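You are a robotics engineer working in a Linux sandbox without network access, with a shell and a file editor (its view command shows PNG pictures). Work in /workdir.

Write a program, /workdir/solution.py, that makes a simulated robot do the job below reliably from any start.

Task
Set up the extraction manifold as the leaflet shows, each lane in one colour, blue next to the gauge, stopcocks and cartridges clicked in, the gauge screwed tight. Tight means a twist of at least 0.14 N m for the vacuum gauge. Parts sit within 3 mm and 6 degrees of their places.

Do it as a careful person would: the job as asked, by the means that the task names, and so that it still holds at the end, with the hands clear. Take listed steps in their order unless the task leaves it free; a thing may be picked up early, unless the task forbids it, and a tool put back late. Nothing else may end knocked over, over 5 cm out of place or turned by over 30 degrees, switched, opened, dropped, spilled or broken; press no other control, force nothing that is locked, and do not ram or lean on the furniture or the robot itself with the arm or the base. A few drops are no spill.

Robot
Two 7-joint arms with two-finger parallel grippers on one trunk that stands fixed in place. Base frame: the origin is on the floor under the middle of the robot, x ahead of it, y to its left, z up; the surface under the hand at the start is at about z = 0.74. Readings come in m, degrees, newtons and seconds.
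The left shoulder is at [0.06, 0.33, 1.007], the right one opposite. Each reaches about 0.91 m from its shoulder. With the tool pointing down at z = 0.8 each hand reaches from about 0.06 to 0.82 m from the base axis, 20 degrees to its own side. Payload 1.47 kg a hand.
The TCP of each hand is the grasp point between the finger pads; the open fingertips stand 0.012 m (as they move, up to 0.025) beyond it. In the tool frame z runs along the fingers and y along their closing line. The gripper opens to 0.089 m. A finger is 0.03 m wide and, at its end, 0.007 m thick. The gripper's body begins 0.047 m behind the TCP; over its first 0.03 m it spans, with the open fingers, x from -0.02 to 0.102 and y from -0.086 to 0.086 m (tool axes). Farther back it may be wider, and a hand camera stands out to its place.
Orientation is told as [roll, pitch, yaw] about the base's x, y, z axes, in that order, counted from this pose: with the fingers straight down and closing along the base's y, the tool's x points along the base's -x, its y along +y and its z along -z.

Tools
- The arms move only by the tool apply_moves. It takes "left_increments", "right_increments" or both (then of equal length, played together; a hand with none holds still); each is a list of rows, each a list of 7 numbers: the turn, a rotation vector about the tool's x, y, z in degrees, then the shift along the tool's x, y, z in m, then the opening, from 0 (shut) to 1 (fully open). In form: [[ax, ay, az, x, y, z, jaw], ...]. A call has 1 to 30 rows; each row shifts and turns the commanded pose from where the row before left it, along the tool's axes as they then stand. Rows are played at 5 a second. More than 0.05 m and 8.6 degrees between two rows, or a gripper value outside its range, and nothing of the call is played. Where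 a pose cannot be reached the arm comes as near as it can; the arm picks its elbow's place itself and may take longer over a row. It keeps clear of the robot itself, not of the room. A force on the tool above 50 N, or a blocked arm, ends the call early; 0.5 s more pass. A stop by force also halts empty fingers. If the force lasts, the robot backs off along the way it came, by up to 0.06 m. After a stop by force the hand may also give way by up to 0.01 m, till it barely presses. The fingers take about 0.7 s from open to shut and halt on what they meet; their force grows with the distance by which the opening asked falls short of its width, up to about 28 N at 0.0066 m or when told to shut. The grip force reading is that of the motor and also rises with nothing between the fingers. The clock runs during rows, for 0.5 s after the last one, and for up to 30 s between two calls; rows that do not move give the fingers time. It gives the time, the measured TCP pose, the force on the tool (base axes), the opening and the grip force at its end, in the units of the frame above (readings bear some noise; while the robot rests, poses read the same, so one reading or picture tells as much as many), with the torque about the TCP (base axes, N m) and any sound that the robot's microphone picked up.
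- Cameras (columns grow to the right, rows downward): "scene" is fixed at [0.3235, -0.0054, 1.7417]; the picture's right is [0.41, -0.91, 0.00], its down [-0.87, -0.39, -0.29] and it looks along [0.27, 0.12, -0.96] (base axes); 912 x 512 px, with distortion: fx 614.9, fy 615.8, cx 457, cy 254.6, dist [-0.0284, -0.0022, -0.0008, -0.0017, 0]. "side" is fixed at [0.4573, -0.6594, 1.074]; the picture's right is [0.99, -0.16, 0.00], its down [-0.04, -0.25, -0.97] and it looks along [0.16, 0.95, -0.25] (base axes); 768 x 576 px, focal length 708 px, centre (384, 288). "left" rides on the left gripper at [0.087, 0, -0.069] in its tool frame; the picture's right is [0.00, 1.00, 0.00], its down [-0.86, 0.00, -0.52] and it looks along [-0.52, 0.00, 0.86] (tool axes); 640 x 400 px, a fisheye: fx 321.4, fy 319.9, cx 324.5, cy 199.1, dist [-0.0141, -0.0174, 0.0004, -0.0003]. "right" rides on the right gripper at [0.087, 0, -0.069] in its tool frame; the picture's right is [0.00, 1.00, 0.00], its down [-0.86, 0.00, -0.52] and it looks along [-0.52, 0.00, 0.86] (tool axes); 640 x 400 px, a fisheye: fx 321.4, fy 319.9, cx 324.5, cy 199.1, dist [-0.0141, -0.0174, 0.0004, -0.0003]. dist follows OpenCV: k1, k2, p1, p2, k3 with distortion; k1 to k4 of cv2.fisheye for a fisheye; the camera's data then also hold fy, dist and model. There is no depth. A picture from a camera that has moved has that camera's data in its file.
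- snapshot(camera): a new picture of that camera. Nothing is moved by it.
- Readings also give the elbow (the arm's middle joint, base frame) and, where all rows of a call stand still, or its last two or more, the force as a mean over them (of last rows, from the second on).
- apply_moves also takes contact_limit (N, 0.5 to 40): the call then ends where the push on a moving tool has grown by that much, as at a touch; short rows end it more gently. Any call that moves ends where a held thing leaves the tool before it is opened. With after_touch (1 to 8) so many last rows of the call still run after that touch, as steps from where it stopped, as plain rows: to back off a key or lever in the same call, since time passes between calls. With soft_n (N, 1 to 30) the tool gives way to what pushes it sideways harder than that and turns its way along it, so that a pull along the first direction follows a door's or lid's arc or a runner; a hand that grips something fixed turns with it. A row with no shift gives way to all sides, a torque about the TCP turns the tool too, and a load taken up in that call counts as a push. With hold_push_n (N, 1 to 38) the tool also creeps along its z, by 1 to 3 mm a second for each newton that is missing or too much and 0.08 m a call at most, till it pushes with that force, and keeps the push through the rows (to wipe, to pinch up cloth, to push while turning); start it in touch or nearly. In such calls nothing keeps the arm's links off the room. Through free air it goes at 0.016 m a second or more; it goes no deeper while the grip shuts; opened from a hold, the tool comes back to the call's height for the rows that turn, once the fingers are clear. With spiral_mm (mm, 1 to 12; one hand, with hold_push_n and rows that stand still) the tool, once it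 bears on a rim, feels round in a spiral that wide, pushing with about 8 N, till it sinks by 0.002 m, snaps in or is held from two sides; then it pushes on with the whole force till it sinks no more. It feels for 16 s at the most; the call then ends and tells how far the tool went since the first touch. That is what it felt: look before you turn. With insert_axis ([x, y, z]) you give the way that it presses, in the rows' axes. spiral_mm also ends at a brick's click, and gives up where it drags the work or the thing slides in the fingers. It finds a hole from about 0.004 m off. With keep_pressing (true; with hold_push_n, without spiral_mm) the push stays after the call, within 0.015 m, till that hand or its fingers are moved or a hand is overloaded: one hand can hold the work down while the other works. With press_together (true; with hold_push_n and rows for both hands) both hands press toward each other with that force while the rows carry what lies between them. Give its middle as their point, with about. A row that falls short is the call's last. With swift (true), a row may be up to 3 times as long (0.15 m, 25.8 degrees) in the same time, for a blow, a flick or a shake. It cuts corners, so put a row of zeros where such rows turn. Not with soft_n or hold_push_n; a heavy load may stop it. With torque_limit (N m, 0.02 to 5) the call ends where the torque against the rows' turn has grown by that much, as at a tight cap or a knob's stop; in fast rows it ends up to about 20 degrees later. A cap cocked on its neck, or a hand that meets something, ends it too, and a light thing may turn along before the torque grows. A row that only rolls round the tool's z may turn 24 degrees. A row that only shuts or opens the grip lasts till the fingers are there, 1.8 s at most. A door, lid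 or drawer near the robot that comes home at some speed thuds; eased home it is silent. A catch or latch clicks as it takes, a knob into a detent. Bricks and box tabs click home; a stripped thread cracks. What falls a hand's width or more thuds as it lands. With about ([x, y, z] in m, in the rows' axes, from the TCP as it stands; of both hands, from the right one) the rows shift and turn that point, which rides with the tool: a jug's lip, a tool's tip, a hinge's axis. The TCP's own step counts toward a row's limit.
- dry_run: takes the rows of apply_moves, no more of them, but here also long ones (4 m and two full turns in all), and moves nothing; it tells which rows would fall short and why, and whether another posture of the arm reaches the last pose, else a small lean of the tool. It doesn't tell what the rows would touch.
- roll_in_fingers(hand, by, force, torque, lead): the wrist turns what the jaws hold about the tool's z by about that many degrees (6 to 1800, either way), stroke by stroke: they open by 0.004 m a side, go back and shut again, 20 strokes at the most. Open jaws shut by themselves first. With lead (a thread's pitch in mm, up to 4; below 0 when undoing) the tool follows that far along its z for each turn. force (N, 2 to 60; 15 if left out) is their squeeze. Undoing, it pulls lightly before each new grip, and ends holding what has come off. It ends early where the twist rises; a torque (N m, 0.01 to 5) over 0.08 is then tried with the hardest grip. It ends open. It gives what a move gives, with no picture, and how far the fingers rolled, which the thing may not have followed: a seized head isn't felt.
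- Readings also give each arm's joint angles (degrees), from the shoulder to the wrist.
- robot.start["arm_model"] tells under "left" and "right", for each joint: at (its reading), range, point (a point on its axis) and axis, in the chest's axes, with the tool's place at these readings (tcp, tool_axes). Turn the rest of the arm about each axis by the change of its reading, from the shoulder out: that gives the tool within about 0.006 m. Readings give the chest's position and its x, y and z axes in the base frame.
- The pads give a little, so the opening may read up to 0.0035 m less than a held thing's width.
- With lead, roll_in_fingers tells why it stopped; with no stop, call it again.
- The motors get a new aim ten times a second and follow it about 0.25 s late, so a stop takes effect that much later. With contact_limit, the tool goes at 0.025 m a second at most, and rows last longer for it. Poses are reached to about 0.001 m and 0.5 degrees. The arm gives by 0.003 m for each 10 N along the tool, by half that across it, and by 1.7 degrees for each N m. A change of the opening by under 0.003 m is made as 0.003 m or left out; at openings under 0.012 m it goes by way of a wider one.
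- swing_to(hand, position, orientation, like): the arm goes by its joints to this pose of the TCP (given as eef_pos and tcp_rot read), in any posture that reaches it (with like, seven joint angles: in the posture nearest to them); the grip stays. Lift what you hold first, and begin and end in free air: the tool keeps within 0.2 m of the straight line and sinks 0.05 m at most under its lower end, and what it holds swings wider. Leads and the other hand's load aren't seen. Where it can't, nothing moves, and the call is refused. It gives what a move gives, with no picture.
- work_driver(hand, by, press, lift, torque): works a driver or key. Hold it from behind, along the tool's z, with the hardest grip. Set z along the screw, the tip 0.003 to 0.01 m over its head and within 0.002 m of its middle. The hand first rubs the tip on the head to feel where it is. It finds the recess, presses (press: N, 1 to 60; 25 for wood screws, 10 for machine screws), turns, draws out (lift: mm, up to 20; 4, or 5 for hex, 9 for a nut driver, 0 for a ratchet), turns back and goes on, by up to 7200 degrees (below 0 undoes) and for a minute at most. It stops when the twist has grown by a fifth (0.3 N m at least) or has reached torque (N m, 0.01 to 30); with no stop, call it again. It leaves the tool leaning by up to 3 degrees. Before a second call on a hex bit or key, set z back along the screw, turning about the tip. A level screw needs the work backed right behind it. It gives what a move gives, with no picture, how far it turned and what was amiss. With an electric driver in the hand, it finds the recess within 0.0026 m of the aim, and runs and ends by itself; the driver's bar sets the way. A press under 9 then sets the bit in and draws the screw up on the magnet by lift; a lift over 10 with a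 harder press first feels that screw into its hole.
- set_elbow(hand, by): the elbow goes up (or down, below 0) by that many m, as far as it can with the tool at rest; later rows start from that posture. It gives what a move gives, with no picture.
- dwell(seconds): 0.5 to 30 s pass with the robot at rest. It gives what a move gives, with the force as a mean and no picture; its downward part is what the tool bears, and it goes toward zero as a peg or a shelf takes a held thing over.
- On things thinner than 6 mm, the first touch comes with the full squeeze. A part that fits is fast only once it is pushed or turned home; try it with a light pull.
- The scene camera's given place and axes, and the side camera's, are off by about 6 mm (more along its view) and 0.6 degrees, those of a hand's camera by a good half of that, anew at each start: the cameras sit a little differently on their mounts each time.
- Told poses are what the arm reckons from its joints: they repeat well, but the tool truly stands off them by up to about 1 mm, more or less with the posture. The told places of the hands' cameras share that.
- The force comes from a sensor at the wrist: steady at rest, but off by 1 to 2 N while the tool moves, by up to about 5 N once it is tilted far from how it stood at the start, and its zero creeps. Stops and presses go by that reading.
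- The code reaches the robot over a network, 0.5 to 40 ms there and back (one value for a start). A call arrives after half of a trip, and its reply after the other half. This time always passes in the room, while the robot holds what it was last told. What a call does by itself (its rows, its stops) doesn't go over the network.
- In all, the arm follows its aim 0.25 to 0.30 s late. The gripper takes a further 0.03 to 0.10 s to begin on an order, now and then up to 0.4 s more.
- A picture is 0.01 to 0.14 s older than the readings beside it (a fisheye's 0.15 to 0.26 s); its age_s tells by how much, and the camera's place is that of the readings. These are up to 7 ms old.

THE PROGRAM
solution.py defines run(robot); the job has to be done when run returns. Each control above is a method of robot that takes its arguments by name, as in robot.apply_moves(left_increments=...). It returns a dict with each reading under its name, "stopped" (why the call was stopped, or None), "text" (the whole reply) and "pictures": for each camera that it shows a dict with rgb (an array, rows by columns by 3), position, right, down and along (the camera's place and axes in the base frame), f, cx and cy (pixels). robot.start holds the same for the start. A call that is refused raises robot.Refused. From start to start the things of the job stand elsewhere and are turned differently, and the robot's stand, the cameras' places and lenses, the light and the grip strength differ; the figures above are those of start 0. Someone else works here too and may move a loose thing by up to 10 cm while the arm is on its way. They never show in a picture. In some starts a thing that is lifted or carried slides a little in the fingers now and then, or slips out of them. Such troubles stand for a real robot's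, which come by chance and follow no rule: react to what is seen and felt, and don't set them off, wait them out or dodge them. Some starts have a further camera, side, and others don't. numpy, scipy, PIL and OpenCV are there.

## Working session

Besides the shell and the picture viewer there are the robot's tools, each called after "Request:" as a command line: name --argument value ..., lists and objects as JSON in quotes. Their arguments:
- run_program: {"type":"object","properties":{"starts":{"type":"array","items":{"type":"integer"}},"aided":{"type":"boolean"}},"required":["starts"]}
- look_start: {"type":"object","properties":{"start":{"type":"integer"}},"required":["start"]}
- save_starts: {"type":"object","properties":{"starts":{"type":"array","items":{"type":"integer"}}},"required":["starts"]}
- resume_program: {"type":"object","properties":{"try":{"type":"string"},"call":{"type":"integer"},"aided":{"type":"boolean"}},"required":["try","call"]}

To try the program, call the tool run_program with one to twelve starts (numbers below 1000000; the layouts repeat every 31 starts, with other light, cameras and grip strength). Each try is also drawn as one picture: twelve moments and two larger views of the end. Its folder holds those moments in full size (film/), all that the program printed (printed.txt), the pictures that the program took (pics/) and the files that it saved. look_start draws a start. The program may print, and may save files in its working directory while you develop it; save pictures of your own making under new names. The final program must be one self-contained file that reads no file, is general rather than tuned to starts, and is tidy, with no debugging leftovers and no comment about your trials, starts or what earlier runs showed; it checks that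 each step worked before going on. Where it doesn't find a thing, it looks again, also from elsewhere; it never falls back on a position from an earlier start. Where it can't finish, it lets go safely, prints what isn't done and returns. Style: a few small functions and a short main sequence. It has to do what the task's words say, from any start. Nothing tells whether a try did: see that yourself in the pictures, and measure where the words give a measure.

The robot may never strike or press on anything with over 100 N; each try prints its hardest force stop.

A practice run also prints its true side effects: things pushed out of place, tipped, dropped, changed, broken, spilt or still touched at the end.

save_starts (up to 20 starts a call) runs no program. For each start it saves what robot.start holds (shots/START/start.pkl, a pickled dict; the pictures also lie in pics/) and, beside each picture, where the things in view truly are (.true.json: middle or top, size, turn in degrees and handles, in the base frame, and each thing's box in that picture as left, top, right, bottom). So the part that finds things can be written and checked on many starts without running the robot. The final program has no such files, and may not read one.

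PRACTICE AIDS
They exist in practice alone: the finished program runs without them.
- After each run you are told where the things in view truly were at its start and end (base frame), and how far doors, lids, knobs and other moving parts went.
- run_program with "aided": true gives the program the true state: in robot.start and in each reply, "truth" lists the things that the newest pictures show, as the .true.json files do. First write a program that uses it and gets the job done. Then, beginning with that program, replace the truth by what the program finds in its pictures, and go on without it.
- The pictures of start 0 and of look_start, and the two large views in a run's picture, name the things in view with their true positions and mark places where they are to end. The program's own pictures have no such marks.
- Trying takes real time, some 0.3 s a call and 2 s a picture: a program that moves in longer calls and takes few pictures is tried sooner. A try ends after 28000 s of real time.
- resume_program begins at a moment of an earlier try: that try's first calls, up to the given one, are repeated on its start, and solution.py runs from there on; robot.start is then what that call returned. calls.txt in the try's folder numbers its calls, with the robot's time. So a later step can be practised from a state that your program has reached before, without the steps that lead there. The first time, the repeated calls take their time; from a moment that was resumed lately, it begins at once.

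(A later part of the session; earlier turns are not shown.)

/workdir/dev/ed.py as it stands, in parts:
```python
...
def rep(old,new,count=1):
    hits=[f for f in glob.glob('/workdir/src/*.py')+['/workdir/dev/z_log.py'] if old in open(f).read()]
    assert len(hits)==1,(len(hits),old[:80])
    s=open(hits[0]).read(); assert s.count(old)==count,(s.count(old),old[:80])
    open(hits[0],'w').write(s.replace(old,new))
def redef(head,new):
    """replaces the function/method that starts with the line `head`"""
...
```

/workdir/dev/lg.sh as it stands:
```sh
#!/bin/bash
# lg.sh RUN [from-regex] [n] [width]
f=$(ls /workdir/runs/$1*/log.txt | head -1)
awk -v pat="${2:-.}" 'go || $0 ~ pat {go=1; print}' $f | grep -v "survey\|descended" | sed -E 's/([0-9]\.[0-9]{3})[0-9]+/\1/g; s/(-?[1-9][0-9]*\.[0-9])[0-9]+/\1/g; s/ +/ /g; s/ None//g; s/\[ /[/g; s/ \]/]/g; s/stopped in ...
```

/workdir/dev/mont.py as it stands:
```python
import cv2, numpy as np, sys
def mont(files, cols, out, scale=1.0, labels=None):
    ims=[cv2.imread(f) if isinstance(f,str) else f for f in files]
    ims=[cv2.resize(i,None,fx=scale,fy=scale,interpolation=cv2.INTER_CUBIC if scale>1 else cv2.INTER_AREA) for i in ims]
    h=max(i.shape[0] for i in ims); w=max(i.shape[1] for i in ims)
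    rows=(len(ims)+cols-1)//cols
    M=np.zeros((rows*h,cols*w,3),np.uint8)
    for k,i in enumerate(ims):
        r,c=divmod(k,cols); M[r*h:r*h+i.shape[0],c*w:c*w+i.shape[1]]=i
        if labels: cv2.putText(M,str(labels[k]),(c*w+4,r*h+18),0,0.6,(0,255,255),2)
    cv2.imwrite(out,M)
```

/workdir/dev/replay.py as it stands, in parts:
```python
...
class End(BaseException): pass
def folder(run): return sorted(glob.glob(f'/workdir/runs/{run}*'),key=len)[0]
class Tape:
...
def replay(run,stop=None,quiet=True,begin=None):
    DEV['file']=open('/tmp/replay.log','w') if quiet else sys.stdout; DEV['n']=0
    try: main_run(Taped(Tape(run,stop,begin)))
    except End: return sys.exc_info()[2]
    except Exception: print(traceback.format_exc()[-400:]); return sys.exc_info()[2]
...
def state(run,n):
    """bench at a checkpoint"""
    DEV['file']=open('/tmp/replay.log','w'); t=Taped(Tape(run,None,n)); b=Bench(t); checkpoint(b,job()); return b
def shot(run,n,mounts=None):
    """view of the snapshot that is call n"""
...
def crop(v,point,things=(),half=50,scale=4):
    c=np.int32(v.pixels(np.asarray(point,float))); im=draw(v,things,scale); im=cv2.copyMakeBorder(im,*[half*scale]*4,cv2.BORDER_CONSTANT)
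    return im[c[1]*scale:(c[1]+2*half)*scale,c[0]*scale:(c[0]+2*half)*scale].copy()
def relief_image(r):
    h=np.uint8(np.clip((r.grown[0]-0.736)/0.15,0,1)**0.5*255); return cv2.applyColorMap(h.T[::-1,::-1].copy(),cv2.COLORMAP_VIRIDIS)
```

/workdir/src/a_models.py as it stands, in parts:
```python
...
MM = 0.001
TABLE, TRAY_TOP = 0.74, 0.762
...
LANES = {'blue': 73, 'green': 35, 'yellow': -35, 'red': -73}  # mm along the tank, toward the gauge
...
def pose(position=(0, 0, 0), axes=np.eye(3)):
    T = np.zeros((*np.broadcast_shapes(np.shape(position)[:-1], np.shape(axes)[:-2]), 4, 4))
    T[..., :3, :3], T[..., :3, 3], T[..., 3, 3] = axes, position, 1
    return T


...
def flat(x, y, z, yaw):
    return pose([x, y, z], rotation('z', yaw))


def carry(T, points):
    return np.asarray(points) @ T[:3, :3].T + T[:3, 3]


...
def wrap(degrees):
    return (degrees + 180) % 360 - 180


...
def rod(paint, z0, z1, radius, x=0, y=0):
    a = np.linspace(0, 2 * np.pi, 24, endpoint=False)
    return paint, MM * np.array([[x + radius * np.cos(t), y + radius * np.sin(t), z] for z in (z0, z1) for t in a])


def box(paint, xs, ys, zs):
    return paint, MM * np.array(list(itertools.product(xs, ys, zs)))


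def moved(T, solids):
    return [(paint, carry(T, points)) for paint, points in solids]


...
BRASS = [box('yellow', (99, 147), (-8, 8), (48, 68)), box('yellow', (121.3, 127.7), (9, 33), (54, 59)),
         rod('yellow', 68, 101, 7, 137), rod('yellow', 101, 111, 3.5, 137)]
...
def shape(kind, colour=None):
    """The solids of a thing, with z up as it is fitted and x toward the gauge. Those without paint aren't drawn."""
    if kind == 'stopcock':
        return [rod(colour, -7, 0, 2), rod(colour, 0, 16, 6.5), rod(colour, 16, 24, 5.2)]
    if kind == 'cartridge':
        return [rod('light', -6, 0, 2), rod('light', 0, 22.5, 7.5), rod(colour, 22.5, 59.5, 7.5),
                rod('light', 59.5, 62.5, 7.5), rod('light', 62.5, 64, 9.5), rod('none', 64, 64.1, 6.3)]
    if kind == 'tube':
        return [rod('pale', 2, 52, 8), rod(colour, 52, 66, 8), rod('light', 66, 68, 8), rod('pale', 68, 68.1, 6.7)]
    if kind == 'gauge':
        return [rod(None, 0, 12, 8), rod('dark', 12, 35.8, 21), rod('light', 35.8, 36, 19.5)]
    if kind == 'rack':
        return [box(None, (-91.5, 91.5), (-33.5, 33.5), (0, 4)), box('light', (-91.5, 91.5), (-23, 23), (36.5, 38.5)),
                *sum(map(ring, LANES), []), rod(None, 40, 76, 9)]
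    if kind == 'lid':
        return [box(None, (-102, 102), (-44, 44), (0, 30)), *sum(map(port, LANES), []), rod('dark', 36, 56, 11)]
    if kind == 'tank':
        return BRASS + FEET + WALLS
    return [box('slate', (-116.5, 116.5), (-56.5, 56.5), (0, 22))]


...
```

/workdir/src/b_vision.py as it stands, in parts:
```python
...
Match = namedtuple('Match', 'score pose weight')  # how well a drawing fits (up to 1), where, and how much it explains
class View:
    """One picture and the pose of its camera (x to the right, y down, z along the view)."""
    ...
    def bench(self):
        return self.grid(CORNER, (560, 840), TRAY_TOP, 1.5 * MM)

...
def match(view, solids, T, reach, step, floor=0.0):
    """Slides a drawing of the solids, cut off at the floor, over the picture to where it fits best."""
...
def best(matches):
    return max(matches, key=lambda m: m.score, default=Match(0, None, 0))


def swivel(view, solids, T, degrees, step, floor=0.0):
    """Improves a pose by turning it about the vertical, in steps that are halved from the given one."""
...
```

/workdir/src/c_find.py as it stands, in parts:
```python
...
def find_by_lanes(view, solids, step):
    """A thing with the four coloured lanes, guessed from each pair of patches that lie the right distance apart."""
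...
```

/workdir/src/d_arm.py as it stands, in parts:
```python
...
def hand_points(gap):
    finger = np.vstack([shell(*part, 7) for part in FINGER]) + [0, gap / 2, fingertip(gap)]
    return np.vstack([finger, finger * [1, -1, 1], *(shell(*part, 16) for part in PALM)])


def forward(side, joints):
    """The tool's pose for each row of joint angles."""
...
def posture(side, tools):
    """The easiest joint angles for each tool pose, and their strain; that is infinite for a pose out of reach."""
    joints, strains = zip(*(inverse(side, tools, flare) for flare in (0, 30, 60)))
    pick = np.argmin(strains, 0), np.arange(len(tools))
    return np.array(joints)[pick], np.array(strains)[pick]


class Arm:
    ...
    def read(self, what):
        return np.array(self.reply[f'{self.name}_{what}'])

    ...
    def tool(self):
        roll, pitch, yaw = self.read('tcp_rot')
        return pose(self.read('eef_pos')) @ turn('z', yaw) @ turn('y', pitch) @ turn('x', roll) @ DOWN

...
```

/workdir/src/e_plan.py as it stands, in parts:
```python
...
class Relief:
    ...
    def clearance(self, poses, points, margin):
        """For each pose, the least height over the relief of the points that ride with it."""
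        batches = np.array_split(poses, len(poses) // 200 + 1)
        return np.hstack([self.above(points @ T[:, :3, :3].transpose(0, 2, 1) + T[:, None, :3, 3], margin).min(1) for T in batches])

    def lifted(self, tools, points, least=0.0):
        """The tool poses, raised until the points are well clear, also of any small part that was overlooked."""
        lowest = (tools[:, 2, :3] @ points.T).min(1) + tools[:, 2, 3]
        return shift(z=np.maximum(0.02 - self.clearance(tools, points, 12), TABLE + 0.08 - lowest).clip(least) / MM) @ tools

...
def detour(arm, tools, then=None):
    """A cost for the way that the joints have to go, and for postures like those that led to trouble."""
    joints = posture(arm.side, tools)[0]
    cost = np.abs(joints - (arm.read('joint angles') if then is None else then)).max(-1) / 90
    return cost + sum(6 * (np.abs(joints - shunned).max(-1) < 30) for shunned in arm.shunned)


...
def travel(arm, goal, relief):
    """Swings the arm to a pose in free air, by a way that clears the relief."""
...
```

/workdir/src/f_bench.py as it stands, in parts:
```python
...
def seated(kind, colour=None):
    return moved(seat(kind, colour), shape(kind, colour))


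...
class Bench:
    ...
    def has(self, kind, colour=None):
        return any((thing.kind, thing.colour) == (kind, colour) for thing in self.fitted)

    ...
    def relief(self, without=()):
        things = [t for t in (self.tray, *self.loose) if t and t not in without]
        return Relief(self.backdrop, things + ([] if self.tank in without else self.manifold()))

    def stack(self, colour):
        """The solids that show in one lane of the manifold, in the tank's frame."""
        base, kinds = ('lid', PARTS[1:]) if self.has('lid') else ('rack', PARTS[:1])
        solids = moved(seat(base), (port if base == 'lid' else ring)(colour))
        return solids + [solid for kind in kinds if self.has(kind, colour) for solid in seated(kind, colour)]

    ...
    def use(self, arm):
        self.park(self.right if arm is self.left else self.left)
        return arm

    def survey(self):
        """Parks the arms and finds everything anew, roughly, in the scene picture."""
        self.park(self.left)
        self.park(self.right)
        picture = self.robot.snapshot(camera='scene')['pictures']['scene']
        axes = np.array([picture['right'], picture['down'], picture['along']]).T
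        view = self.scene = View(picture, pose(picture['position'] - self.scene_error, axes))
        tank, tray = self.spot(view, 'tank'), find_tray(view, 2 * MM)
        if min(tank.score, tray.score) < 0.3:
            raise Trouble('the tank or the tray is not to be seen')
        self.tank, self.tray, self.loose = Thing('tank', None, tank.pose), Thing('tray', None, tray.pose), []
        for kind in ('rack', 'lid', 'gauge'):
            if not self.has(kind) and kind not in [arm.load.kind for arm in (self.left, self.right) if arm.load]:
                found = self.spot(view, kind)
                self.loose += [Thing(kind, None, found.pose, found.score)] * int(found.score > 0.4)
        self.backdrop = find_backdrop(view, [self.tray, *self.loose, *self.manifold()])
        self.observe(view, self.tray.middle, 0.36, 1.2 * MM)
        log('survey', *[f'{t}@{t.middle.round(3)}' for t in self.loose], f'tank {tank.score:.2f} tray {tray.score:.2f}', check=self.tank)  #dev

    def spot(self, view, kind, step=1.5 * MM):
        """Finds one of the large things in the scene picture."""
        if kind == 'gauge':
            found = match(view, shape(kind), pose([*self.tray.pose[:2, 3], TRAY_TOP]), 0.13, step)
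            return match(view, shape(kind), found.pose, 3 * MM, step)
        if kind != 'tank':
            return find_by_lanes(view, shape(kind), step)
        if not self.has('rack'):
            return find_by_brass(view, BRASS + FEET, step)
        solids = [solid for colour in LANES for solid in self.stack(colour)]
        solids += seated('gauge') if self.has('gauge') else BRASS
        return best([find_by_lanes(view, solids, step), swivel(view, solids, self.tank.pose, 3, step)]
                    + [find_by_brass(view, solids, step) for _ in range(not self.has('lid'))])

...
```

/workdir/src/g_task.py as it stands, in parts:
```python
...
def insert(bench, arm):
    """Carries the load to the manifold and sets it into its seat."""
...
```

View /workdir/view/a.png

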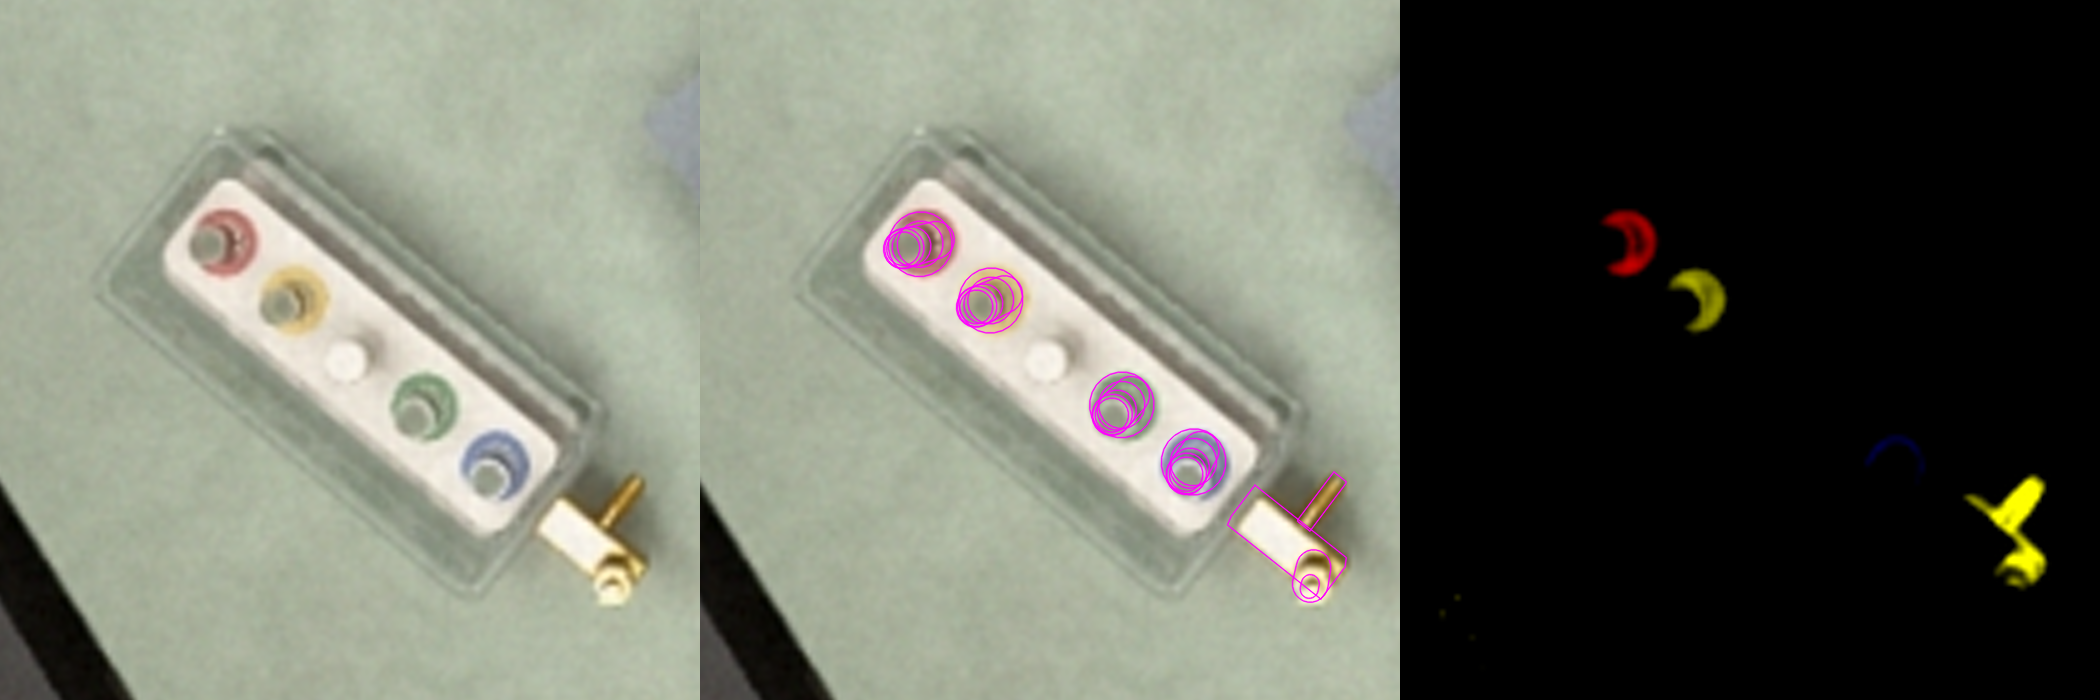

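```bash
cd /workdir && cat > dev/a2.py <<'E'
import sys; sys.path.insert(0,'/workdir/dev')
from replay import *
import replay
runs=[os.path.basename(d) for d in sorted(glob.glob('/workdir/runs/02[0-6]_*'))]
for run in runs:
    try: t=Tape(run)
    except Exception as e: print(run,e); continue
    cps=sorted(int(f.split('_')[-1][:-4]) for f in glob.glob(folder(run)+'/state_*.pkl'))
    done=set()
    for i,(n,k,r) in enumerate(t.tape):
        if n=='snapshot' and k['camera']=='scene':
            call=i+1+t.base; cp=[c for c in cps if c<call]
            if not cp or cp[-1] in done: continue
            done.add(cp[-1])
            b=state(run,cp[-1])
            if not b.has('rack'): continue
            pic=r['pictures']['scene']; v=View(pic,pose(pic['position']-b.scene_error,np.array([pic['right'],pic['down'],pic['along']]).T))
            solids=[s for c in LANES for s in b.stack(c)]+(seated('gauge') if b.has('gauge') else BRASS)
            plate=[box('light',(-102,102),(-44,44),(109,110))] if b.has('lid') else seated('rack')[1:2]
            knob=seated('lid')[-1:] if b.has('lid') else []
            out=[]
            for s in (solids,plate+solids,plate+knob+solids):
                m=best([find_by_lanes(v,s,1.5*MM) if 0 else Match(0,None,0), swivel(v,s,b.tank.pose,3,1.5*MM)])
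                out.append('%.2f %s'%(m.score,((m.pose-b.tank.pose)[:2,3]/MM).round(1) if m.pose is not None else None))
            print(run,call,len(b.fitted),*out,flush=True)
E
python3 dev/a2.py
```

```text
021_start44 311 9 0.64 [-0.9 -0.6] 0.81 [-0.6 -0.5] 0.81 [-0.6 -0.5]
021_start44 416 11 0.60 [-0.6 -0.2] 0.79 [-0.2 -0.2] 0.80 [-0.2 -0.2]
021_start44 480 13 0.45 [-2.5 -1.8] 0.73 [-2.1 -2.3] 0.74 [-2.  -2.3]
021_start47 246 8 0.82 [ 0.3 -1.9] 0.97 [ 0.2 -1.6] 0.97 [ 0.3 -1.7]
021_start52 259 7 0.74 [ 1.7 -0.4] 0.86 [ 1.5 -0.7] 0.86 [ 1.5 -0.7]
021_start52 490 12 0.51 [ 0.2 -1.7] 0.75 [-1.  -1.9] 0.76 [-0.9 -1.9]
022_start34 252 7 0.58 [1.3 3.6] 0.82 [0.5 3.7] 0.82 [0.7 3.8]
022_start38 286 8 0.81 [0. 2.] 0.95 [0.2 1.8] 0.95 [0.2 1.9]
022_start38 391 10 0.76 [0.4 2.3] 0.92 [0.6 2.1] 0.93 [0.7 2.1]
022_start40 363 10 0.72 [ 2.7 -1.4] 0.94 [ 2.3 -1. ] 0.94 [ 2.3 -1. ]
022_start41 218 7 0.84 [-4.8  0. ] 0.98 [-5.1  0.3] 0.98 [-5.1  0.3]
022_start41 410 11 0.70 [-0.1  1.7] 0.92 [-1.   2.1] 0.92 [-1.1  2.2]
022_start41 522 14 0.43 [-1.4  0.7] 0.79 [-1.7  1.4] 0.80 [-1.6  1.4]
023_start57 218 7 0.71 [-3.4 -2.3] 0.89 [-3.6 -2.6] 0.89 [-3.6 -2.7]
023_start57 456 13 0.39 [-1.2 -0.8] 0.74 [-2.6 -1.6] 0.75 [-2.6 -1.6]
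023_start58 222 7 0.81 [-2.  -1.4] 0.93 [-2.  -1.5] 0.93 [-1.9 -1.5]
023_start58 420 11 0.77 [ 0.6 -0.4] 0.93 [ 0.4 -0.6] 0.93 [ 0.4 -0.6]
023_start59 163 5 0.51 [-2.1  0.5] 0.70 [-2.4  0.3] 0.70 [-2.4  0.3]
023_start59 252 8 0.76 [-1.1  1.3] 0.94 [-1.3  1.6] 0.94 [-1.3  1.6]
023_start72 207 7 0.81 [-1.4 -2.7] 0.84 [-1.6 -2.6] 0.85 [-1.6 -2.7]
023_start72 398 11 0.73 [ 1.6 -0.7] 0.83 [ 1.7 -1.5] 0.84 [ 1.7 -1.6]
023_start72 466 12 0.68 [ 2.3 -2.3] 0.80 [ 2.1 -3.3] 0.80 [ 2.1 -3.3]
026_start103 84 1 0.64 [-2.1 -0.5] 0.80 [-1.3 -0.3] 0.80 [-1.3 -0.3]
026_start64 208 7 0.71 [-1.1 -2.5] 0.88 [-0.8 -2.4] 0.89 [-0.8 -2.5]
026_start67 158 5 0.20 [-0.3 -1.7] 0.52 [-0.6 -3.1] 0.52 [-0.6 -3.1]
026_start68 339 9 0.79 [1.9 0.5] 0.89 [ 1.4 -0.2] 0.89 [ 1.5 -0.2]
026_start68 489 12 0.61 [-0.4  0.4] 0.80 [-0.9 -0.6] 0.82 [-0.8 -0.5]
```

```bash
cd /workdir && cat dev/ed.py; cd dev && python3 - <<'E'
from ed import *
rep("""        return [box(None, (-102, 102), (-44, 44), (0, 30)), *sum(map(port, LANES), []), rod('dark', 36, 56, 11)]""",
"""        return [box(None, (-102, 102), (-44, 44), (0, 30)), box('light', (-102, 102), (-44, 44), (29, 30)),
                *sum(map(port, LANES), []), rod('dark', 36, 56, 11)]""")
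rep("""        solids = [solid for colour in LANES for solid in self.stack(colour)]
        solids += seated('gauge') if self.has('gauge') else BRASS
""","""        plate = seated('lid' if self.has('lid') else 'rack')[1]
        solids = [plate, *sum(map(self.stack, LANES), []), *(seated('gauge') if self.has('gauge') else BRASS)]
""")
rep("min(tank.score, tray.score) < 0.3","min(tank.score, tray.score) < 0.2")
E
cd ..; dev/lg.sh 026_start64 '#197' 30 220; cat dev/rt.py; ls dev; ls shots | wc -l
```

```text
import glob
def rep(old,new,count=1):
    hits=[f for f in glob.glob('/workdir/src/*.py')+['/workdir/dev/z_log.py'] if old in open(f).read()]
    assert len(hits)==1,(len(hits),old[:80])
    s=open(hits[0]).read(); assert s.count(old)==count,(s.count(old),old[:80])
    open(hits[0],'w').write(s.replace(old,new))
def redef(head,new):
    """replaces the function/method that starts with the line `head`"""
    hits=[f for f in glob.glob('/workdir/src/*.py') if '\n'+head in open(f).read()]
    assert len(hits)==1,(len(hits),head)
    L=open(hits[0]).read().split('\n'); i=[k for k,l in enumerate(L) if l.startswith(head)]; assert len(i)==1,head
    i=i[0]; ind=len(head)-len(head.lstrip()); j=i+1
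    while j<len(L) and (not L[j].strip() or len(L[j])-len(L[j].lstrip())>ind): j+=1
    while not L[j-1].strip(): j-=1
    if not new:
        while j<len(L) and not L[j].strip(): j+=1
    open(hits[0],'w').write('\n'.join(L[:i]+(new.strip('\n').split('\n') if new else [])+L[j:]))
 403 #197 p33 inspect gauge 0.542 0.089 0 0 [0.266 0.966 0.] [err [0.1 0.6 2.]]
 403 #197 p33 FITTED gauge [err [0.1 0.6 2.]]
 403 #197 p33 ===== green stopcock
 403 #197 p33 awkward green stopcock 39.7 [err [-0.4 -0.3 0.9]]
 412 #202 p34 make room green stopcock 34.6 15.8 (([0. , -0.02, 0.]),) 16 [err [-1. -2.2 0.9]]
 412 #202 p34 TROUBLE left arm finds no free way
 442 #212 p36 inspect green stopcock 0.482 0.007 1.0 0.012 [0.543 0.846 0.] [err [-315.2 -12.4 122.] yaw -160.4]
 442 #212 p36 awkward green stopcock 39.7 [err [-0.1 -7.2 1.5]]
 453 #218 p37 make room green stopcock 33.8 14.9 (([0. , -0.02, 0.]),) 16 [err [-2. -1.7 0.9]]
 453 #218 p37 TROUBLE left arm finds no free way
 483 #228 p39 inspect green stopcock 0.461 0.007 1.0 0.011 [1.1 0.8 0.] [err [-314.6 -12.4 122.] yaw -160.4]
 483 #228 p39 awkward green stopcock 35.1 [err [-0.1 -7.4 1.5]]
 486 #231 p40 make room green stopcock 37.0 22.6 (([-0. , -0.02, 0.]),) 16 [err [-0.4 0.2 0.9]]
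 507 #234 p40 on tray [0.417 -0.165 0.1] [-0. -0.02 0.] [0. -0.04 0.047]
 508 #235 p40 text: []
 511 #236 p40 text: []
 527 #247 p43 tray drawn [0.004 -0.017 0.] 176.9
 538 #253 p44 hover green stopcock 12.8 False ((0.801), ([-1.4, -0.743, 0.]), 80) [err [-1.9 -1. 0.9]]
 538 #253 p44 plan left 7.0 direct 0.032 [-1. 0.2 -0.] [0. -0. -1.]
 546 #256 p44 gripped green stopcock 0.020 0.020 0.032
 548 #257 p44 lifted 0.020 [err [-1.7 -0.8 0.1] tilt 89]
 554 #260 p45 measure stopcock 4 4 4 [-0.119 0.696 -0.073] [err [0.4 -1.5 -0.1] yaw 1.2]
 563 #264 p45 lower [-0.024 0.122 -0.752] TOUCH [-0.6 0.2 1.4] [err [0.3 -0.4 -1.7] yaw 14.1 tilt 1]
 570 #270 p46 inspect green stopcock 0.866 0.012 0.910 0.010 [-0.872 -0.681 0.] [err [-0.5 -1.3 -1.] yaw 14.1]
 570 #270 p46 handle -15.0 331.1 -15.0 [err [-1.3 -1.1 -1.] yaw 0.3]
 576 #274 p46 turn 0 -61.1 0.013 [err [-0.3 -1.1 -1.] yaw 0.3]
 583 #280 p47 inspect green stopcock 1.1 0.015 0.995 0.011 [-0.387 1.0 0.] [err [-1. -0.6 -1.] yaw 0.2]
 583 #280 p47 handle 270.0 270.8 -90.0 [err [-1. -0.6 -1.] yaw 1.0]
 589 #284 p47 turn 0 -0.844 0.013 [err [-1. -0.6 -1.] yaw 1.0]
 592 #285 p47 press [0.365 0.017 0.891] [-6.2 6.3 21.] heard: snap
"""regression test of part recognition on taped hand pictures"""
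from replay import *
import collections
def cases(pat,most=3):
    C=collections.Counter()
    for d in sorted(glob.glob(f'/workdir/runs/{pat}*')):
        run=os.path.basename(d); last=sorted(glob.glob(d+'/state_*.pkl'),key=lambda f:int(f.split('_')[-1][:-4]))
        if not last or not os.path.exists(d+'/tape.pkl'): continue
        st=pickle.load(open(last[-1],'rb')); trays=[(int(f.split('_')[-1][:-4]),pickle.load(open(f,'rb'))['tray']) for f in last]; t=Tape(run); prev=None
        for i,(name,k,r) in enumerate(t.tape):
            if isinstance(r,str): continue
            if name!='snapshot': prev=r; continue
            cam=k['camera']
            if cam=='scene' or prev is None: continue
            a=Arm(t,cam); a.reply=prev; camera=a.tool@st['mounts'][cam=='right']; v=None
            for x in r.get('truth',[]):
                w=x['name'].split(); p=np.array(x['centre'])
                if w[0] in LANES and (p[2]<0.756 or p[2]==0.775 or abs(p[2]-{'tube':0.78,'stopcock':0.7705,'cartridge':0.781}[w[-1]])<0.002) and C[run,x['name']]<most:
                    v=v or View(r['pictures'][cam],camera); px=v.pixels(p)
                    if 0.12<norm(p-v.eye)<0.3 and 130<px[0]<510 and 40<px[1]<215 and apart(p,a.tool[:3,3])<0.12:
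                        C[run,x['name']]+=1; yield run,i+1+t.base,View(r['pictures'][cam],camera),x,Thing('tray',None,([T for n,T in trays if n<=i+1+t.base] or [trays[0][1]])[-1])
if __name__=='__main__':
    n=0; ims=[]; labs=[]; t0=time.time()
    for run,call,v,x,tray in cases(sys.argv[1],int(sys.argv[2])):
        w=x['name'].split(); p=np.array(x['centre']); n+=1; VIEWS.clear()
        parts=[t for t in find_parts(v,lambda c:[q for q in v.spots(c,TRAY_TOP+0.01) if apart(v.onto(q,p[2]),p)<0.035],[tray],0.7*MM) if t.colour==w[0]]
        good=[t for t in parts if t.kind==w[-1] and norm(t.at(MID[t.kind])-p)<0.007]
        if not good or len(parts)>1:
            print(run,call,x['name'],x['centre'],x['tilt'],'BAD' if not good else 'more',[(t.kind,t.lying,round(float(t.score),2),((t.at(MID[t.kind])-p)/MM).round()) for t in parts],flush=True)
            ims.append(crop(v,p,parts,half=50,scale=2)); labs.append(str(call))
    print(n,len(ims),'%.1f s each'%((time.time()-t0)/n)); mont(ims[:36],9,'/workdir/view/a.png',1,labs[:36])
a1.py
a2.py
base0.py
base1.py
build.py
cal0.py
cal_left0.npy
cal_right0.npy
calhover.pkl
colstat.py
e1.py
e2.py
e3.py
e4.py
e5.py
e6.py
e7.py
e8.py
ed.py
fake.py
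geo.py
ik2.py
ik3.py
intray.pkl
k1.py
kin.py
lg.sh
m1.py
m2.py
m3.py
meas.py
meas2.py
meas3.py
measures.pkl
mont.py
mounts008.pkl
mounts2.pkl
onlid.pkl
onlid2.pkl
pics.py
replay.py
rt.py
show.py
state012.py
t1.py
t2.py
t3.py
tab.py
tp.py
u1.py
u10.py
u11.py
u12.py
u13.py
u14.py
u15.py
u16.py
u2.py
u3.py
u4.py
u5.py
u6.py
u7.py
u8.py
u9.py
v1.py
v10.py
v11.py
v12.py
v13.py
v2.py
v3.py
v4.py
v5.py
v6.py
v7.py
v8.py
v9.py
vt.py
w1.py
w10.py
w11.py
w12.py
w2.py
w3.py
w4.py
w5.py
w6.py
w7.py
w8.py
w9.py
x_nudge.py
x_tray.py
y1.py
y10.py
y11.py
y12.py
y13.py
y14.py
y2.py
y3.py
y4.py
y5.py
y6.py
y7.py
y8.py
y9.py
z_log.py
31
```

```bash
cd /workdir && cat > dev/a3.py <<'E'
import sys; sys.path.insert(0,'/workdir/dev')
from replay import *
import replay
orig=replay.travel
def spy(arm,goal,relief):
    try: return orig(arm,goal,relief)
    except Trouble as e:
        start,((end,),(strain,))=arm.read('joint angles'),posture(arm.side,goal[None])
        print(e,start,end,strain,arm.tool[:3,3],goal[:3,3],goal[:3,:3], arm.gap)
        for lift in (0,10,30):
            stops=[start+share*(end-start)-[0,lift,0,0,0,0,0] for share in (0,1) if lift]
            pairs=list(itertools.pairwise([start,*stops,end]))
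            way=forward(arm.side,np.vstack([np.linspace(a,b,40) for a,b in pairs]))
            c=relief.clearance(way,arm.points,8); k=c.argmin(); print(lift,c.min(),k,len(c),way[k][:3,3],c[0],c[-1])
        cv2.imwrite('/workdir/view/a.png',relief_image(relief))
        raise End()
replay.travel=spy
replay.replay('026_start64',None,True,197)
E
python3 dev/a3.py
```

```text
the left arm finds no free way [26.  52.8  0.4 58.2 -0.5 69.  26.6] [ 36.108  53.179  -0.     56.96   -0.     69.861 -53.892] 0.0 [0.678 0.026 0.845] [ 0.618 -0.077  0.849] [[-0. -1.  0.]
 [-1.  0.  0.]
 [-0.  0. -1.]] 0
0 0.005009479669894068 13 40 [ 0.66  -0.009  0.846] 0.057827401486424956 0.007358061608011446
10 0.007358061608011446 119 120 [ 0.618 -0.077  0.849] 0.057827401486424956 0.007358061608011446
30 0.007358061608011446 119 120 [ 0.618 -0.077  0.849] 0.057827401486424956 0.007358061608011446
```

```bash
cd /workdir/dev && python3 - <<'E'
from ed import *
redef('def hover(','''
def hover(bench, arm, plan):
    bench.use(arm).gap = plan.gap
    relief, points = bench.relief(), np.vstack([arm.points, hand_points(round(plan.gap, 3))])
    travel(arm, relief.lifted(plan.tool[None], points, 0.05)[0], relief)
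''')
E
cd ..; grep -h "inspect the .* cartridge" runs/02[1-6]*/log.txt | awk '{print $6,$8,$9,$11}' | sort -k2 | head -20; grep -n "inspect the green cartridge" runs/026_start68/log.txt
```

```text
green 0.09391279 0.017 0.037
green 0.09565089 0.017 0.036
green 0.10059175 0.018 0.038
green 0.10088903 0.018 0.036
green 0.10220374 0.018 0.036
green 0.10317566 0.018 0.045
red 0.10638898 0.019 0.065
blue 0.10638931 0.018 0.039
red 0.10670036 0.019 0.065
red 0.10734628 0.019 0.066
green 0.10922552 0.020 0.048
red 0.109307446 0.020 0.066
green 0.11069305 0.020 0.043
green 0.112063326 0.020 0.040
green 0.11747096 0.021 0.044
red 0.12791096 0.023 0.072
green 0.38916418 0.069 0.017
green 0.44915998 0.080 0.015
green 0.47087017 0.080 0.012
blue 0.47888616 0.084 0.015
220:  884 #484 p70 inspect the green cartridge 0.38916418 0.069 0.1952953 0.017 [2.838 2.036 0.   ] [err [2.8 1.3 1.5] tilt 2]
223:  898 #493 p72 inspect the green cartridge 0.5525317 0.098 0.15086266 0.013 [0.598 1.16  0.   ] [err [-0.   0.4  1.5] tilt 2]
225:  914 #503 p73 inspect the green cartridge 0.57680064 0.103 0.15984304 0.014 [0.236 0.024 0.   ] [err [0.2 0.4 1.5] tilt 3]
```

```bash
cd /workdir && cat > dev/a4.py <<'E'
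import sys; sys.path.insert(0,'/workdir/dev')
from replay import *
ims=[]
for run,call in (('026_start68',484),('026_start68',493),('026_start68',503)):
    v=shot(run,call); cps=sorted(int(f.split('_')[-1][:-4]) for f in glob.glob(folder(run)+'/state_*.pkl'))
    b=state(run,[c for c in cps if c<call][-1])
    s=b.stack('green')+seated('cartridge','green')
    m=match(v,s,b.tank.pose,0.012,0.6*MM); print(m.score)
    p=carry(m.pose,[0.035,0,0.17])
    ims.append(np.vstack([crop(v,p,[],90,3),crop(v,p,[moved(m.pose,s)],90,3)]))
cv2.imwrite('/workdir/view/a.png',np.hstack(ims))
E
python3 dev/a4.py; sed -n 205,230p runs/026_start68/log.txt | cut -c1-200
```

```text
0.3944302
0.53742087
0.5467702
  838 #452 p66   lower [-0.283 -0.107  5.855] TOUCH [ 0.4 -0.2  2.1]  [err [ 0.1 -0.1  1.4] tilt 1]
  840 #453 p66   lower [ 0.217 -0.107  4.055] TOUCH [0.5 0.1 1.7]  [err [ 0.6 -0.1  1.6] tilt 1]
  843 #454 p66 press [ 0.391 -0.042  0.914] None [-3.7 -3.1 21.6] heard: snap
  852 #461 p67 inspect the blue cartridge 0.51992667 0.093 0.28433633 0.026 [ 0.377 -0.161  0.   ] [err [ 0.8 -0.1  1.5]]
  852 #461 p67 FITTED the blue cartridge [err [ 0.8 -0.1  1.5]]
  852 #461 p67 ===== the green cartridge
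  855 #464 p68 hover the green cartridge 0.695 False ((0.7786297), ([ 0.585, -0.039,  0.   ]), None) [err [0.2 0.2 0. ]]
  855 #464 p68 plan right 0.219 direct 0.031 [ 1.   0.3 -0. ] [-0. -0. -1.]
  859 #466 p68 descended [-0.134  0.148  1.114] None
  860 #467 p68 gripped the green cartridge 0.018 0.019 0.031
  862 #468 p68 lifted 0.018 [err [1. 0. 0.]]
  866 #473 p69 measure cartridge 3 3 3 [-0.428 -0.175 -0.601] [err [ 0.8 -0.7 -0.6] yaw -0.1]
  873 #477 p69   lower [-0.028  0.441  5.102] TOUCH [-0.1  0.8  1.4]  [err [ 0.1 -0.1 -0.4] tilt 1]
  875 #478 p69   lower [1.972 0.141 2.202] TOUCH [-0.5 -0.1  1.5]  [err [ 1.  -0.3 -0.3] tilt 2]
  878 #479 p69 press [ 0.409 -0.009  0.955] None [-1.   0.4 11.1] heard: snap
  884 #484 p70 inspect the green cartridge 0.38916418 0.069 0.1952953 0.017 [2.838 2.036 0.   ] [err [2.8 1.3 1.5] tilt 2]
  884 #484 p70 TROUBLE the green cartridge is not in its place
  892 #489 p71 survey the yellow cartridge@[ 0.676 -0.108  0.793] the red cartridge@[ 0.543 -0.194  0.749] tank 0.62 tray 0.81 [err [ 0.3 -0.7  0. ] yaw -0.6]
  898 #493 p72 inspect the green cartridge 0.5525317 0.098 0.15086266 0.013 [0.598 1.16  0.   ] [err [-0.   0.4  1.5] tilt 2]
  908 #498 p72 press [ 0.408 -0.008  0.955] None [-1.4 -0.6 16.5] heard: snap
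  914 #503 p73 inspect the green cartridge 0.57680064 0.103 0.15984304 0.014 [0.236 0.024 0.   ] [err [0.2 0.4 1.5] tilt 3]
  914 #503 p73 FITTED the green cartridge [err [0.2 0.4 1.5] tilt 3]
  914 #503 p73 ===== the yellow cartridge
  917 #506 p74 hover the yellow cartridge 0.668 False ((0.91677547), ([1.468, 1.308, 0.   ]), None) [err [-0.   0.1  0. ]]
  917 #506 p74 plan right 0.259 direct 0.031 [-1.   0.3 -0. ] [ 0. -0. -1.]
  921 #508 p74 descended [0.018 0.574 0.214] None
```

View /workdir/view/a.png

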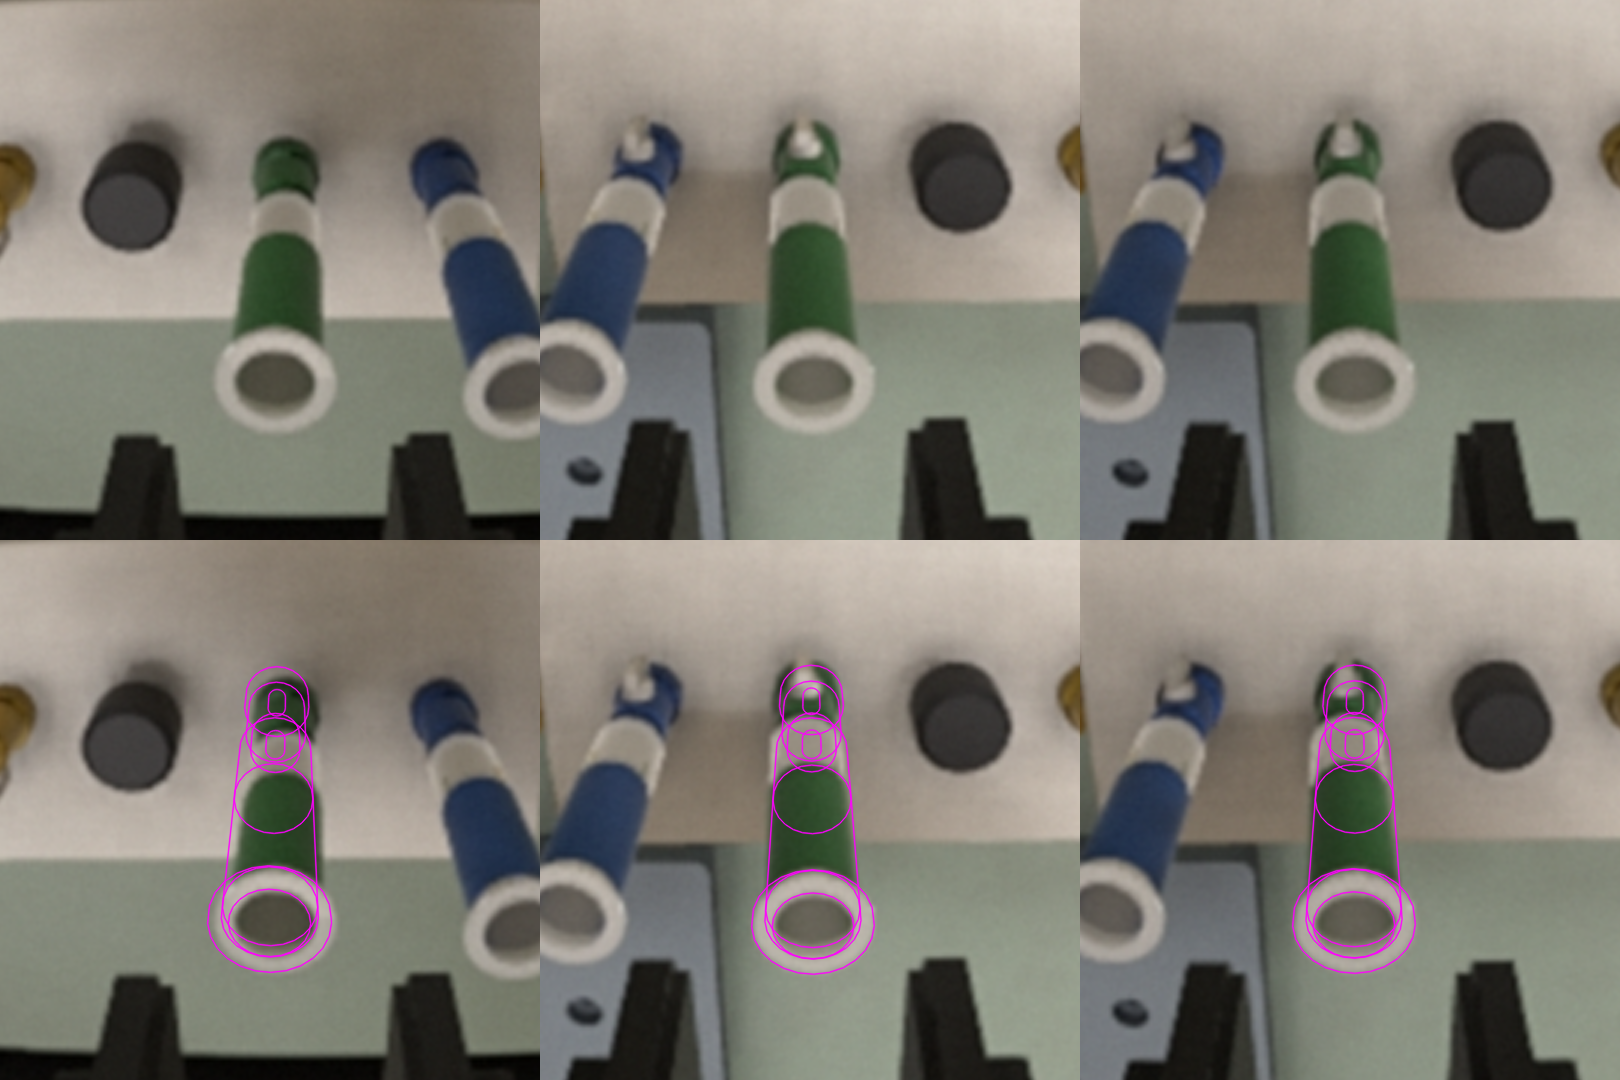

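```bash
cd /workdir && cat > dev/a5.py <<'E'
"""final true misses of the fitted parts, from the tapes"""
import sys; sys.path.insert(0,'/workdir/dev')
from replay import *
for d in sorted(sum([glob.glob(f'/workdir/runs/{p}*') for p in sys.argv[1:]],[])):
    run=os.path.basename(d)
    try: t=Tape(run)
    except Exception: continue
    T={}
    for n,k,r in t.tape:
        if not isinstance(r,str): T.update({x['name']:x for x in r.get('truth',[])})
    if 'manifold lid' not in T: continue
    lid=T['manifold lid']; L=flat(*lid['centre'][:2],TABLE,lid['yaw'])
    out=[]
    for kind,z in (('stopcock',0.867),('cartridge',0.910)):
        for c in LANES:
            x=T[f'{c} {kind}']; p=carry(inv(L),x['centre'])/MM-[LANES[c],-3.35*(kind=='stopcock'),(z-TABLE)/MM]
            out.append('%4.1f/%d'%(norm(p),x['tilt']) + ('/%d'%wrap(x['yaw']-lid['yaw']) if kind=='stopcock' else '') if norm(p)<20 else ' -- ')
    print(run,*out)
E
python3 dev/a5.py 021 022 023 025 026
```

```text
021_start35  1.7/0/2  0.7/0/2  0.7/0/2  0.7/0/-1  1.0/0  1.0/0  0.0/0  1.4/2
021_start44  0.3/0/0  0.7/0/2  0.7/0/3  0.7/0/2  0.0/0  1.0/1  0.0/0  1.0/0
021_start47  0.1/0/-1  0.6/0/-1  0.3/0/2  0.6/0/1  0.8/0  0.4/0  0.6/0  1.0/2
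021_start52  0.3/0/1  0.5/0/1  0.4/0/2  1.3/0/0  0.7/0  0.4/0  1.1/2  0.5/2
022_start34  0.7/0/3  1.0/0/-1  0.7/0/3  1.4/0/1  0.7/0  0.3/1  0.3/1  0.7/1
022_start38  0.2/0/0  0.6/0/0  0.9/0/-1  0.7/0/-2  0.4/0  0.2/1  0.2/0  0.4/1
022_start40  1.6/0/2  0.5/0/3  0.4/0/1  0.3/0/0  0.5/0  0.4/0  0.4/1  0.7/1
022_start41  0.6/0/3  0.6/0/2  0.6/0/2  1.6/0/2  0.0/0  1.0/1  0.0/0  -- 
023_start57  0.9/0/0  0.1/0/-1  0.7/0/-2  0.8/0/0  0.6/0  1.1/0  0.4/0  0.4/0
023_start58  0.2/0/1  0.5/0/-2  0.9/0/2  1.2/0/4  0.5/0  0.2/1  0.2/1  0.5/2
023_start59  0.6/0/-2  0.1/0/-1  0.3/0/-2  0.1/0/0  0.3/0  0.6/0  0.4/0  0.7/1
023_start72  1.2/0/3  0.7/0/1  1.2/0/4  1.9/0/2  0.0/0  --   --   -- 
025_start72  0.9/0/2  0.3/0/0  1.0/0/15  0.6/0/1  0.3/0  0.4/0  1.1/2  1.6/2
026_start103  --   --   --   --   --   --   --   -- 
026_start64  0.6/0/-1  0.2/0/1  1.1/0/0  1.1/0/2  0.3/1  0.5/1  1.0/0  0.3/2
026_start67  --   --   --   --   --   --   --   -- 
026_start68  0.9/0/-1  0.3/0/2  0.1/0/1  0.6/0/1  0.3/0  1.5/2  0.6/0  0.3/0
026_start70  0.7/0/-1  0.7/0/-2  1.0/0/1  1.3/0/-1  0.7/0  0.3/0  0.3/0  1.5/1
026_start84  0.7/0/-2  0.7/0/-3  0.7/0/-2  0.3/0/-3  1.0/1  0.0/0  0.0/0  1.4/2
```

```bash
cd /workdir && dev/lg.sh 026_start103 '#69' 30 200; cat dev/y14.py; cat dev/pics.py; ls runs/026_start103/pics | tr '\n' ' '
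```

```text
 117 #69 p15 ===== blue tube
 124 #72 p16 hover blue tube 3.1 False ((0.848), ([-0.384, 0.194, 0.]),) [err [1.1 0.5 0.]]
 124 #72 p16 plan right 3.0 direct 0.028 [-0.9 0.5 -0.] [0. -0. -1.]
 131 #75 p16 gripped blue tube 0.015 0.016 0.028
 133 #76 p16 lifted 0.015 [err [0.9 0.3 -0.1]]
 136 #78 p16 text: ['heard: thud', 'stopped (right hand): held thing left tool; commanded pose is now measured one']
 136 #78 p16 TROUBLE blue tube slipped out of fingers
 156 #88 p18 inspect blue tube 0.523 0.093 0.924 0.139 [2.1 1.0 0.] [err [-55.4 -132.2 40.] tilt 91]
 174 #98 p21 awkward blue tube 35.5 [err [315.4 -357.5 0.] tilt 91]
 200 #110 p25 make room blue tube 35.9 35.9 13 [err [316.1 -357.7 0.] tilt 91]
 213 #113 p26 hover blue tube 35.9 False
 236 #125 p30 make room blue tube inf 39.3 (([-0.02, 0. , 0.]),) 14 [err [365.2 -363.6 0.] tilt 91]
 249 #127 p30 on tray [0.248 -0.956 0.9] [-0.02 0. 0.] [0. 0. 0.047]
 250 #128 p30 text: []
 253 #129 p30 text: []
 272 #139 p33 tray drawn [-0.018 0.002 0.] -359.2
 300 #155 p38 make room blue tube 33.4 33.4 13 [err [-0.3 2.4 0.] tilt 91]
 308 #159 p39 hover blue tube 33.4 False ((0.650), ([0.976, -1.2, 0.]),) [err [0.7 1.2 0.] tilt 91]
 308 #159 p39 plan right 31.5 aside 0.078 [1. 0. -0.2] [-0.2 -0. -1.]
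 312 #161 p39 TROUBLE fingers met something on their way to blue tube
 328 #170 p41 inspect blue tube 0.528 0.097 0.916 0.141 [2.0 1.1 0.] [err [-55.3 -132.1 40.] tilt 91]
 362 #189 p46 awkward blue tube 32.3 [err [0.5 2. 0.] tilt 91]
 364 #192 p47 make room blue tube 32.1 32.1 13 [err [0.5 1.9 0.] tilt 91]
 370 #195 p48 hover blue tube 32.1 False ((0.670), ([0.146, -0.568, 0.]),) [err [1.2 1.3 0.] tilt 91]
 370 #195 p48 plan right 31.4 aside 0.078 [1. 0. -0.2] [-0.2 -0. -1.]
 377 #198 p48 gripped blue tube 0.068 0.066 0.078
 379 #199 p48 lifted 0.068 [err [0.4 -0.1 -0.]]
 386 #201 p48 put down [0.73 -0.851 0.3] [err [-1. 1. 0.]]
 389 #203 p48 awkward blue tube 26.3 [err [-1. 1. 0.]]
 393 #206 p49 make room blue tube 25.1 25.1 13 [err [2. 1.3 0.]]
from replay import *
rows=[]
for n in (155,209,257):
    v=shot('026_start103',n); t=v.truth['blue collection tube']; c=np.int32(v.pixels(np.array(t['centre'])))
    sl=np.s_[max(c[1]-70,0):max(c[1]-70,0)+140,c[0]-55:c[0]+55]; rgb=v.rgb; top=rgb.max(-1)
    white=((rgb[...,0]+rgb[...,2])/2-rgb[...,1])/(top+20)
    g=lambda a:np.repeat(np.clip(a,0,255)[...,None],3,2)
    ims=[np.clip(rgb[...,::-1],0,255),g((v.layer('tone')-16.6)*100+128),g(white*1500+60),g(v.layer('blue')*255)]
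    rows.append(np.hstack([cv2.resize(np.uint8(i[sl]),None,fx=2.4,fy=2.4,interpolation=cv2.INTER_CUBIC) for i in ims]))
cv2.imwrite('/workdir/view/a.png',np.vstack(rows[:2]))
import sys,glob,pickle; sys.path.insert(0,'/workdir/dev')
from mont import *
start,tape=pickle.load(open(glob.glob(f'/workdir/runs/{sys.argv[1]}*/tape.pkl')[0],'rb'))
P=[None]+[list(r['pictures'].values())[0]['rgb'][...,::-1] for n,k,r in tape if n=='snapshot']
ids=[int(a) for a in sys.argv[2].split(',')]
mont([cv2.resize(P[i],(640,400)) if P[i].shape[0]>400 else P[i].copy() for i in ids],int(sys.argv[3]) if len(sys.argv)>3 else 3,'/workdir/view/a.png',float(sys.argv[4]) if len(sys.argv)>4 else 0.75,ids)
000_left.json 000_left.png 000_right.json 000_right.png 000_scene.json 000_scene.png 000_side.json 000_side.png 004_scene.json 004_scene.png 009_left.json 009_left.png 013_left.json 013_left.png 016_left.json 016_left.png 020_scene.json 020_scene.png 025_left.json 025_left.png 034_left.json 034_left.png 045_left.json 045_left.png 049_left.json 049_left.png 064_left.json 064_left.png 072_right.json 072_right.png 075_right.json 075_right.png 079_right.json 079_right.png 082_right.json 082_right.png 086_right.json 086_right.png 090_right.json 090_right.png 104_scene.json 104_scene.png 109_right.json 109_right.png 112_scene.json 112_scene.png 117_right.json 117_right.png 120_right.json 120_right.png 124_right.json 124_right.png 126_scene.json 126_scene.png 131_right.json 131_right.png 134_right.json 134_right.png 138_right.json 138_right.png 140_scene.json 140_scene.png 144_right.json 144_right.png 148_right.json 148_right.png 151_right.json 151_right.png 159_scene.json 159_scene.png 163_right.json 163_right.png 167_right.json 167_right.png 169_scene.json 169_scene.png 173_right.json 173_right.png 176_right.json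 176_right.png 180_right.json 180_right.png 184_right.json 184_right.png 188_right.json 188_right.png 196_scene.json 196_scene.png 200_right.json 200_right.png 203_scene.json 203_scene.png 207_right.json 207_right.png 210_right.json 210_right.png 214_right.json 214_right.png 220_right.json 220_right.png 223_right.json 223_right.png 226_right.json 226_right.png 239_right.json 239_right.png 242_right.json 242_right.png 254_right.json 254_right.png 257_right.json 257_right.png 269_right.json 269_right.png 273_right.json 273_right.png 287_scene.json 287_scene.png 291_right.json 291_right.png 294_right.json 294_right.png 297_right.json 297_right.png 309_right.json 309_right.png 312_right.json 312_right.png 324_right.json 324_right.png 328_right.json 328_right.png 339_right.json 339_right.png 343_right.json 343_right.png 356_scene.json 356_scene.png 360_right.json 360_right.png 363_right.json 363_right.png 366_right.json 366_right.png 378_right.json 378_right.png 381_right.json 381_right.png 393_right.json 393_right.png 396_right.json 396_right.png 407_right.json 407_right.png 411_right.json 411_right.png 424_scene.json 424_scene.png 428_right.json 428_right.png 431_right.json 431_right.png 434_right.json 434_right.png 
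```

```bash
cd /workdir/dev && python3 y14.py
```

```text
(no output)
```

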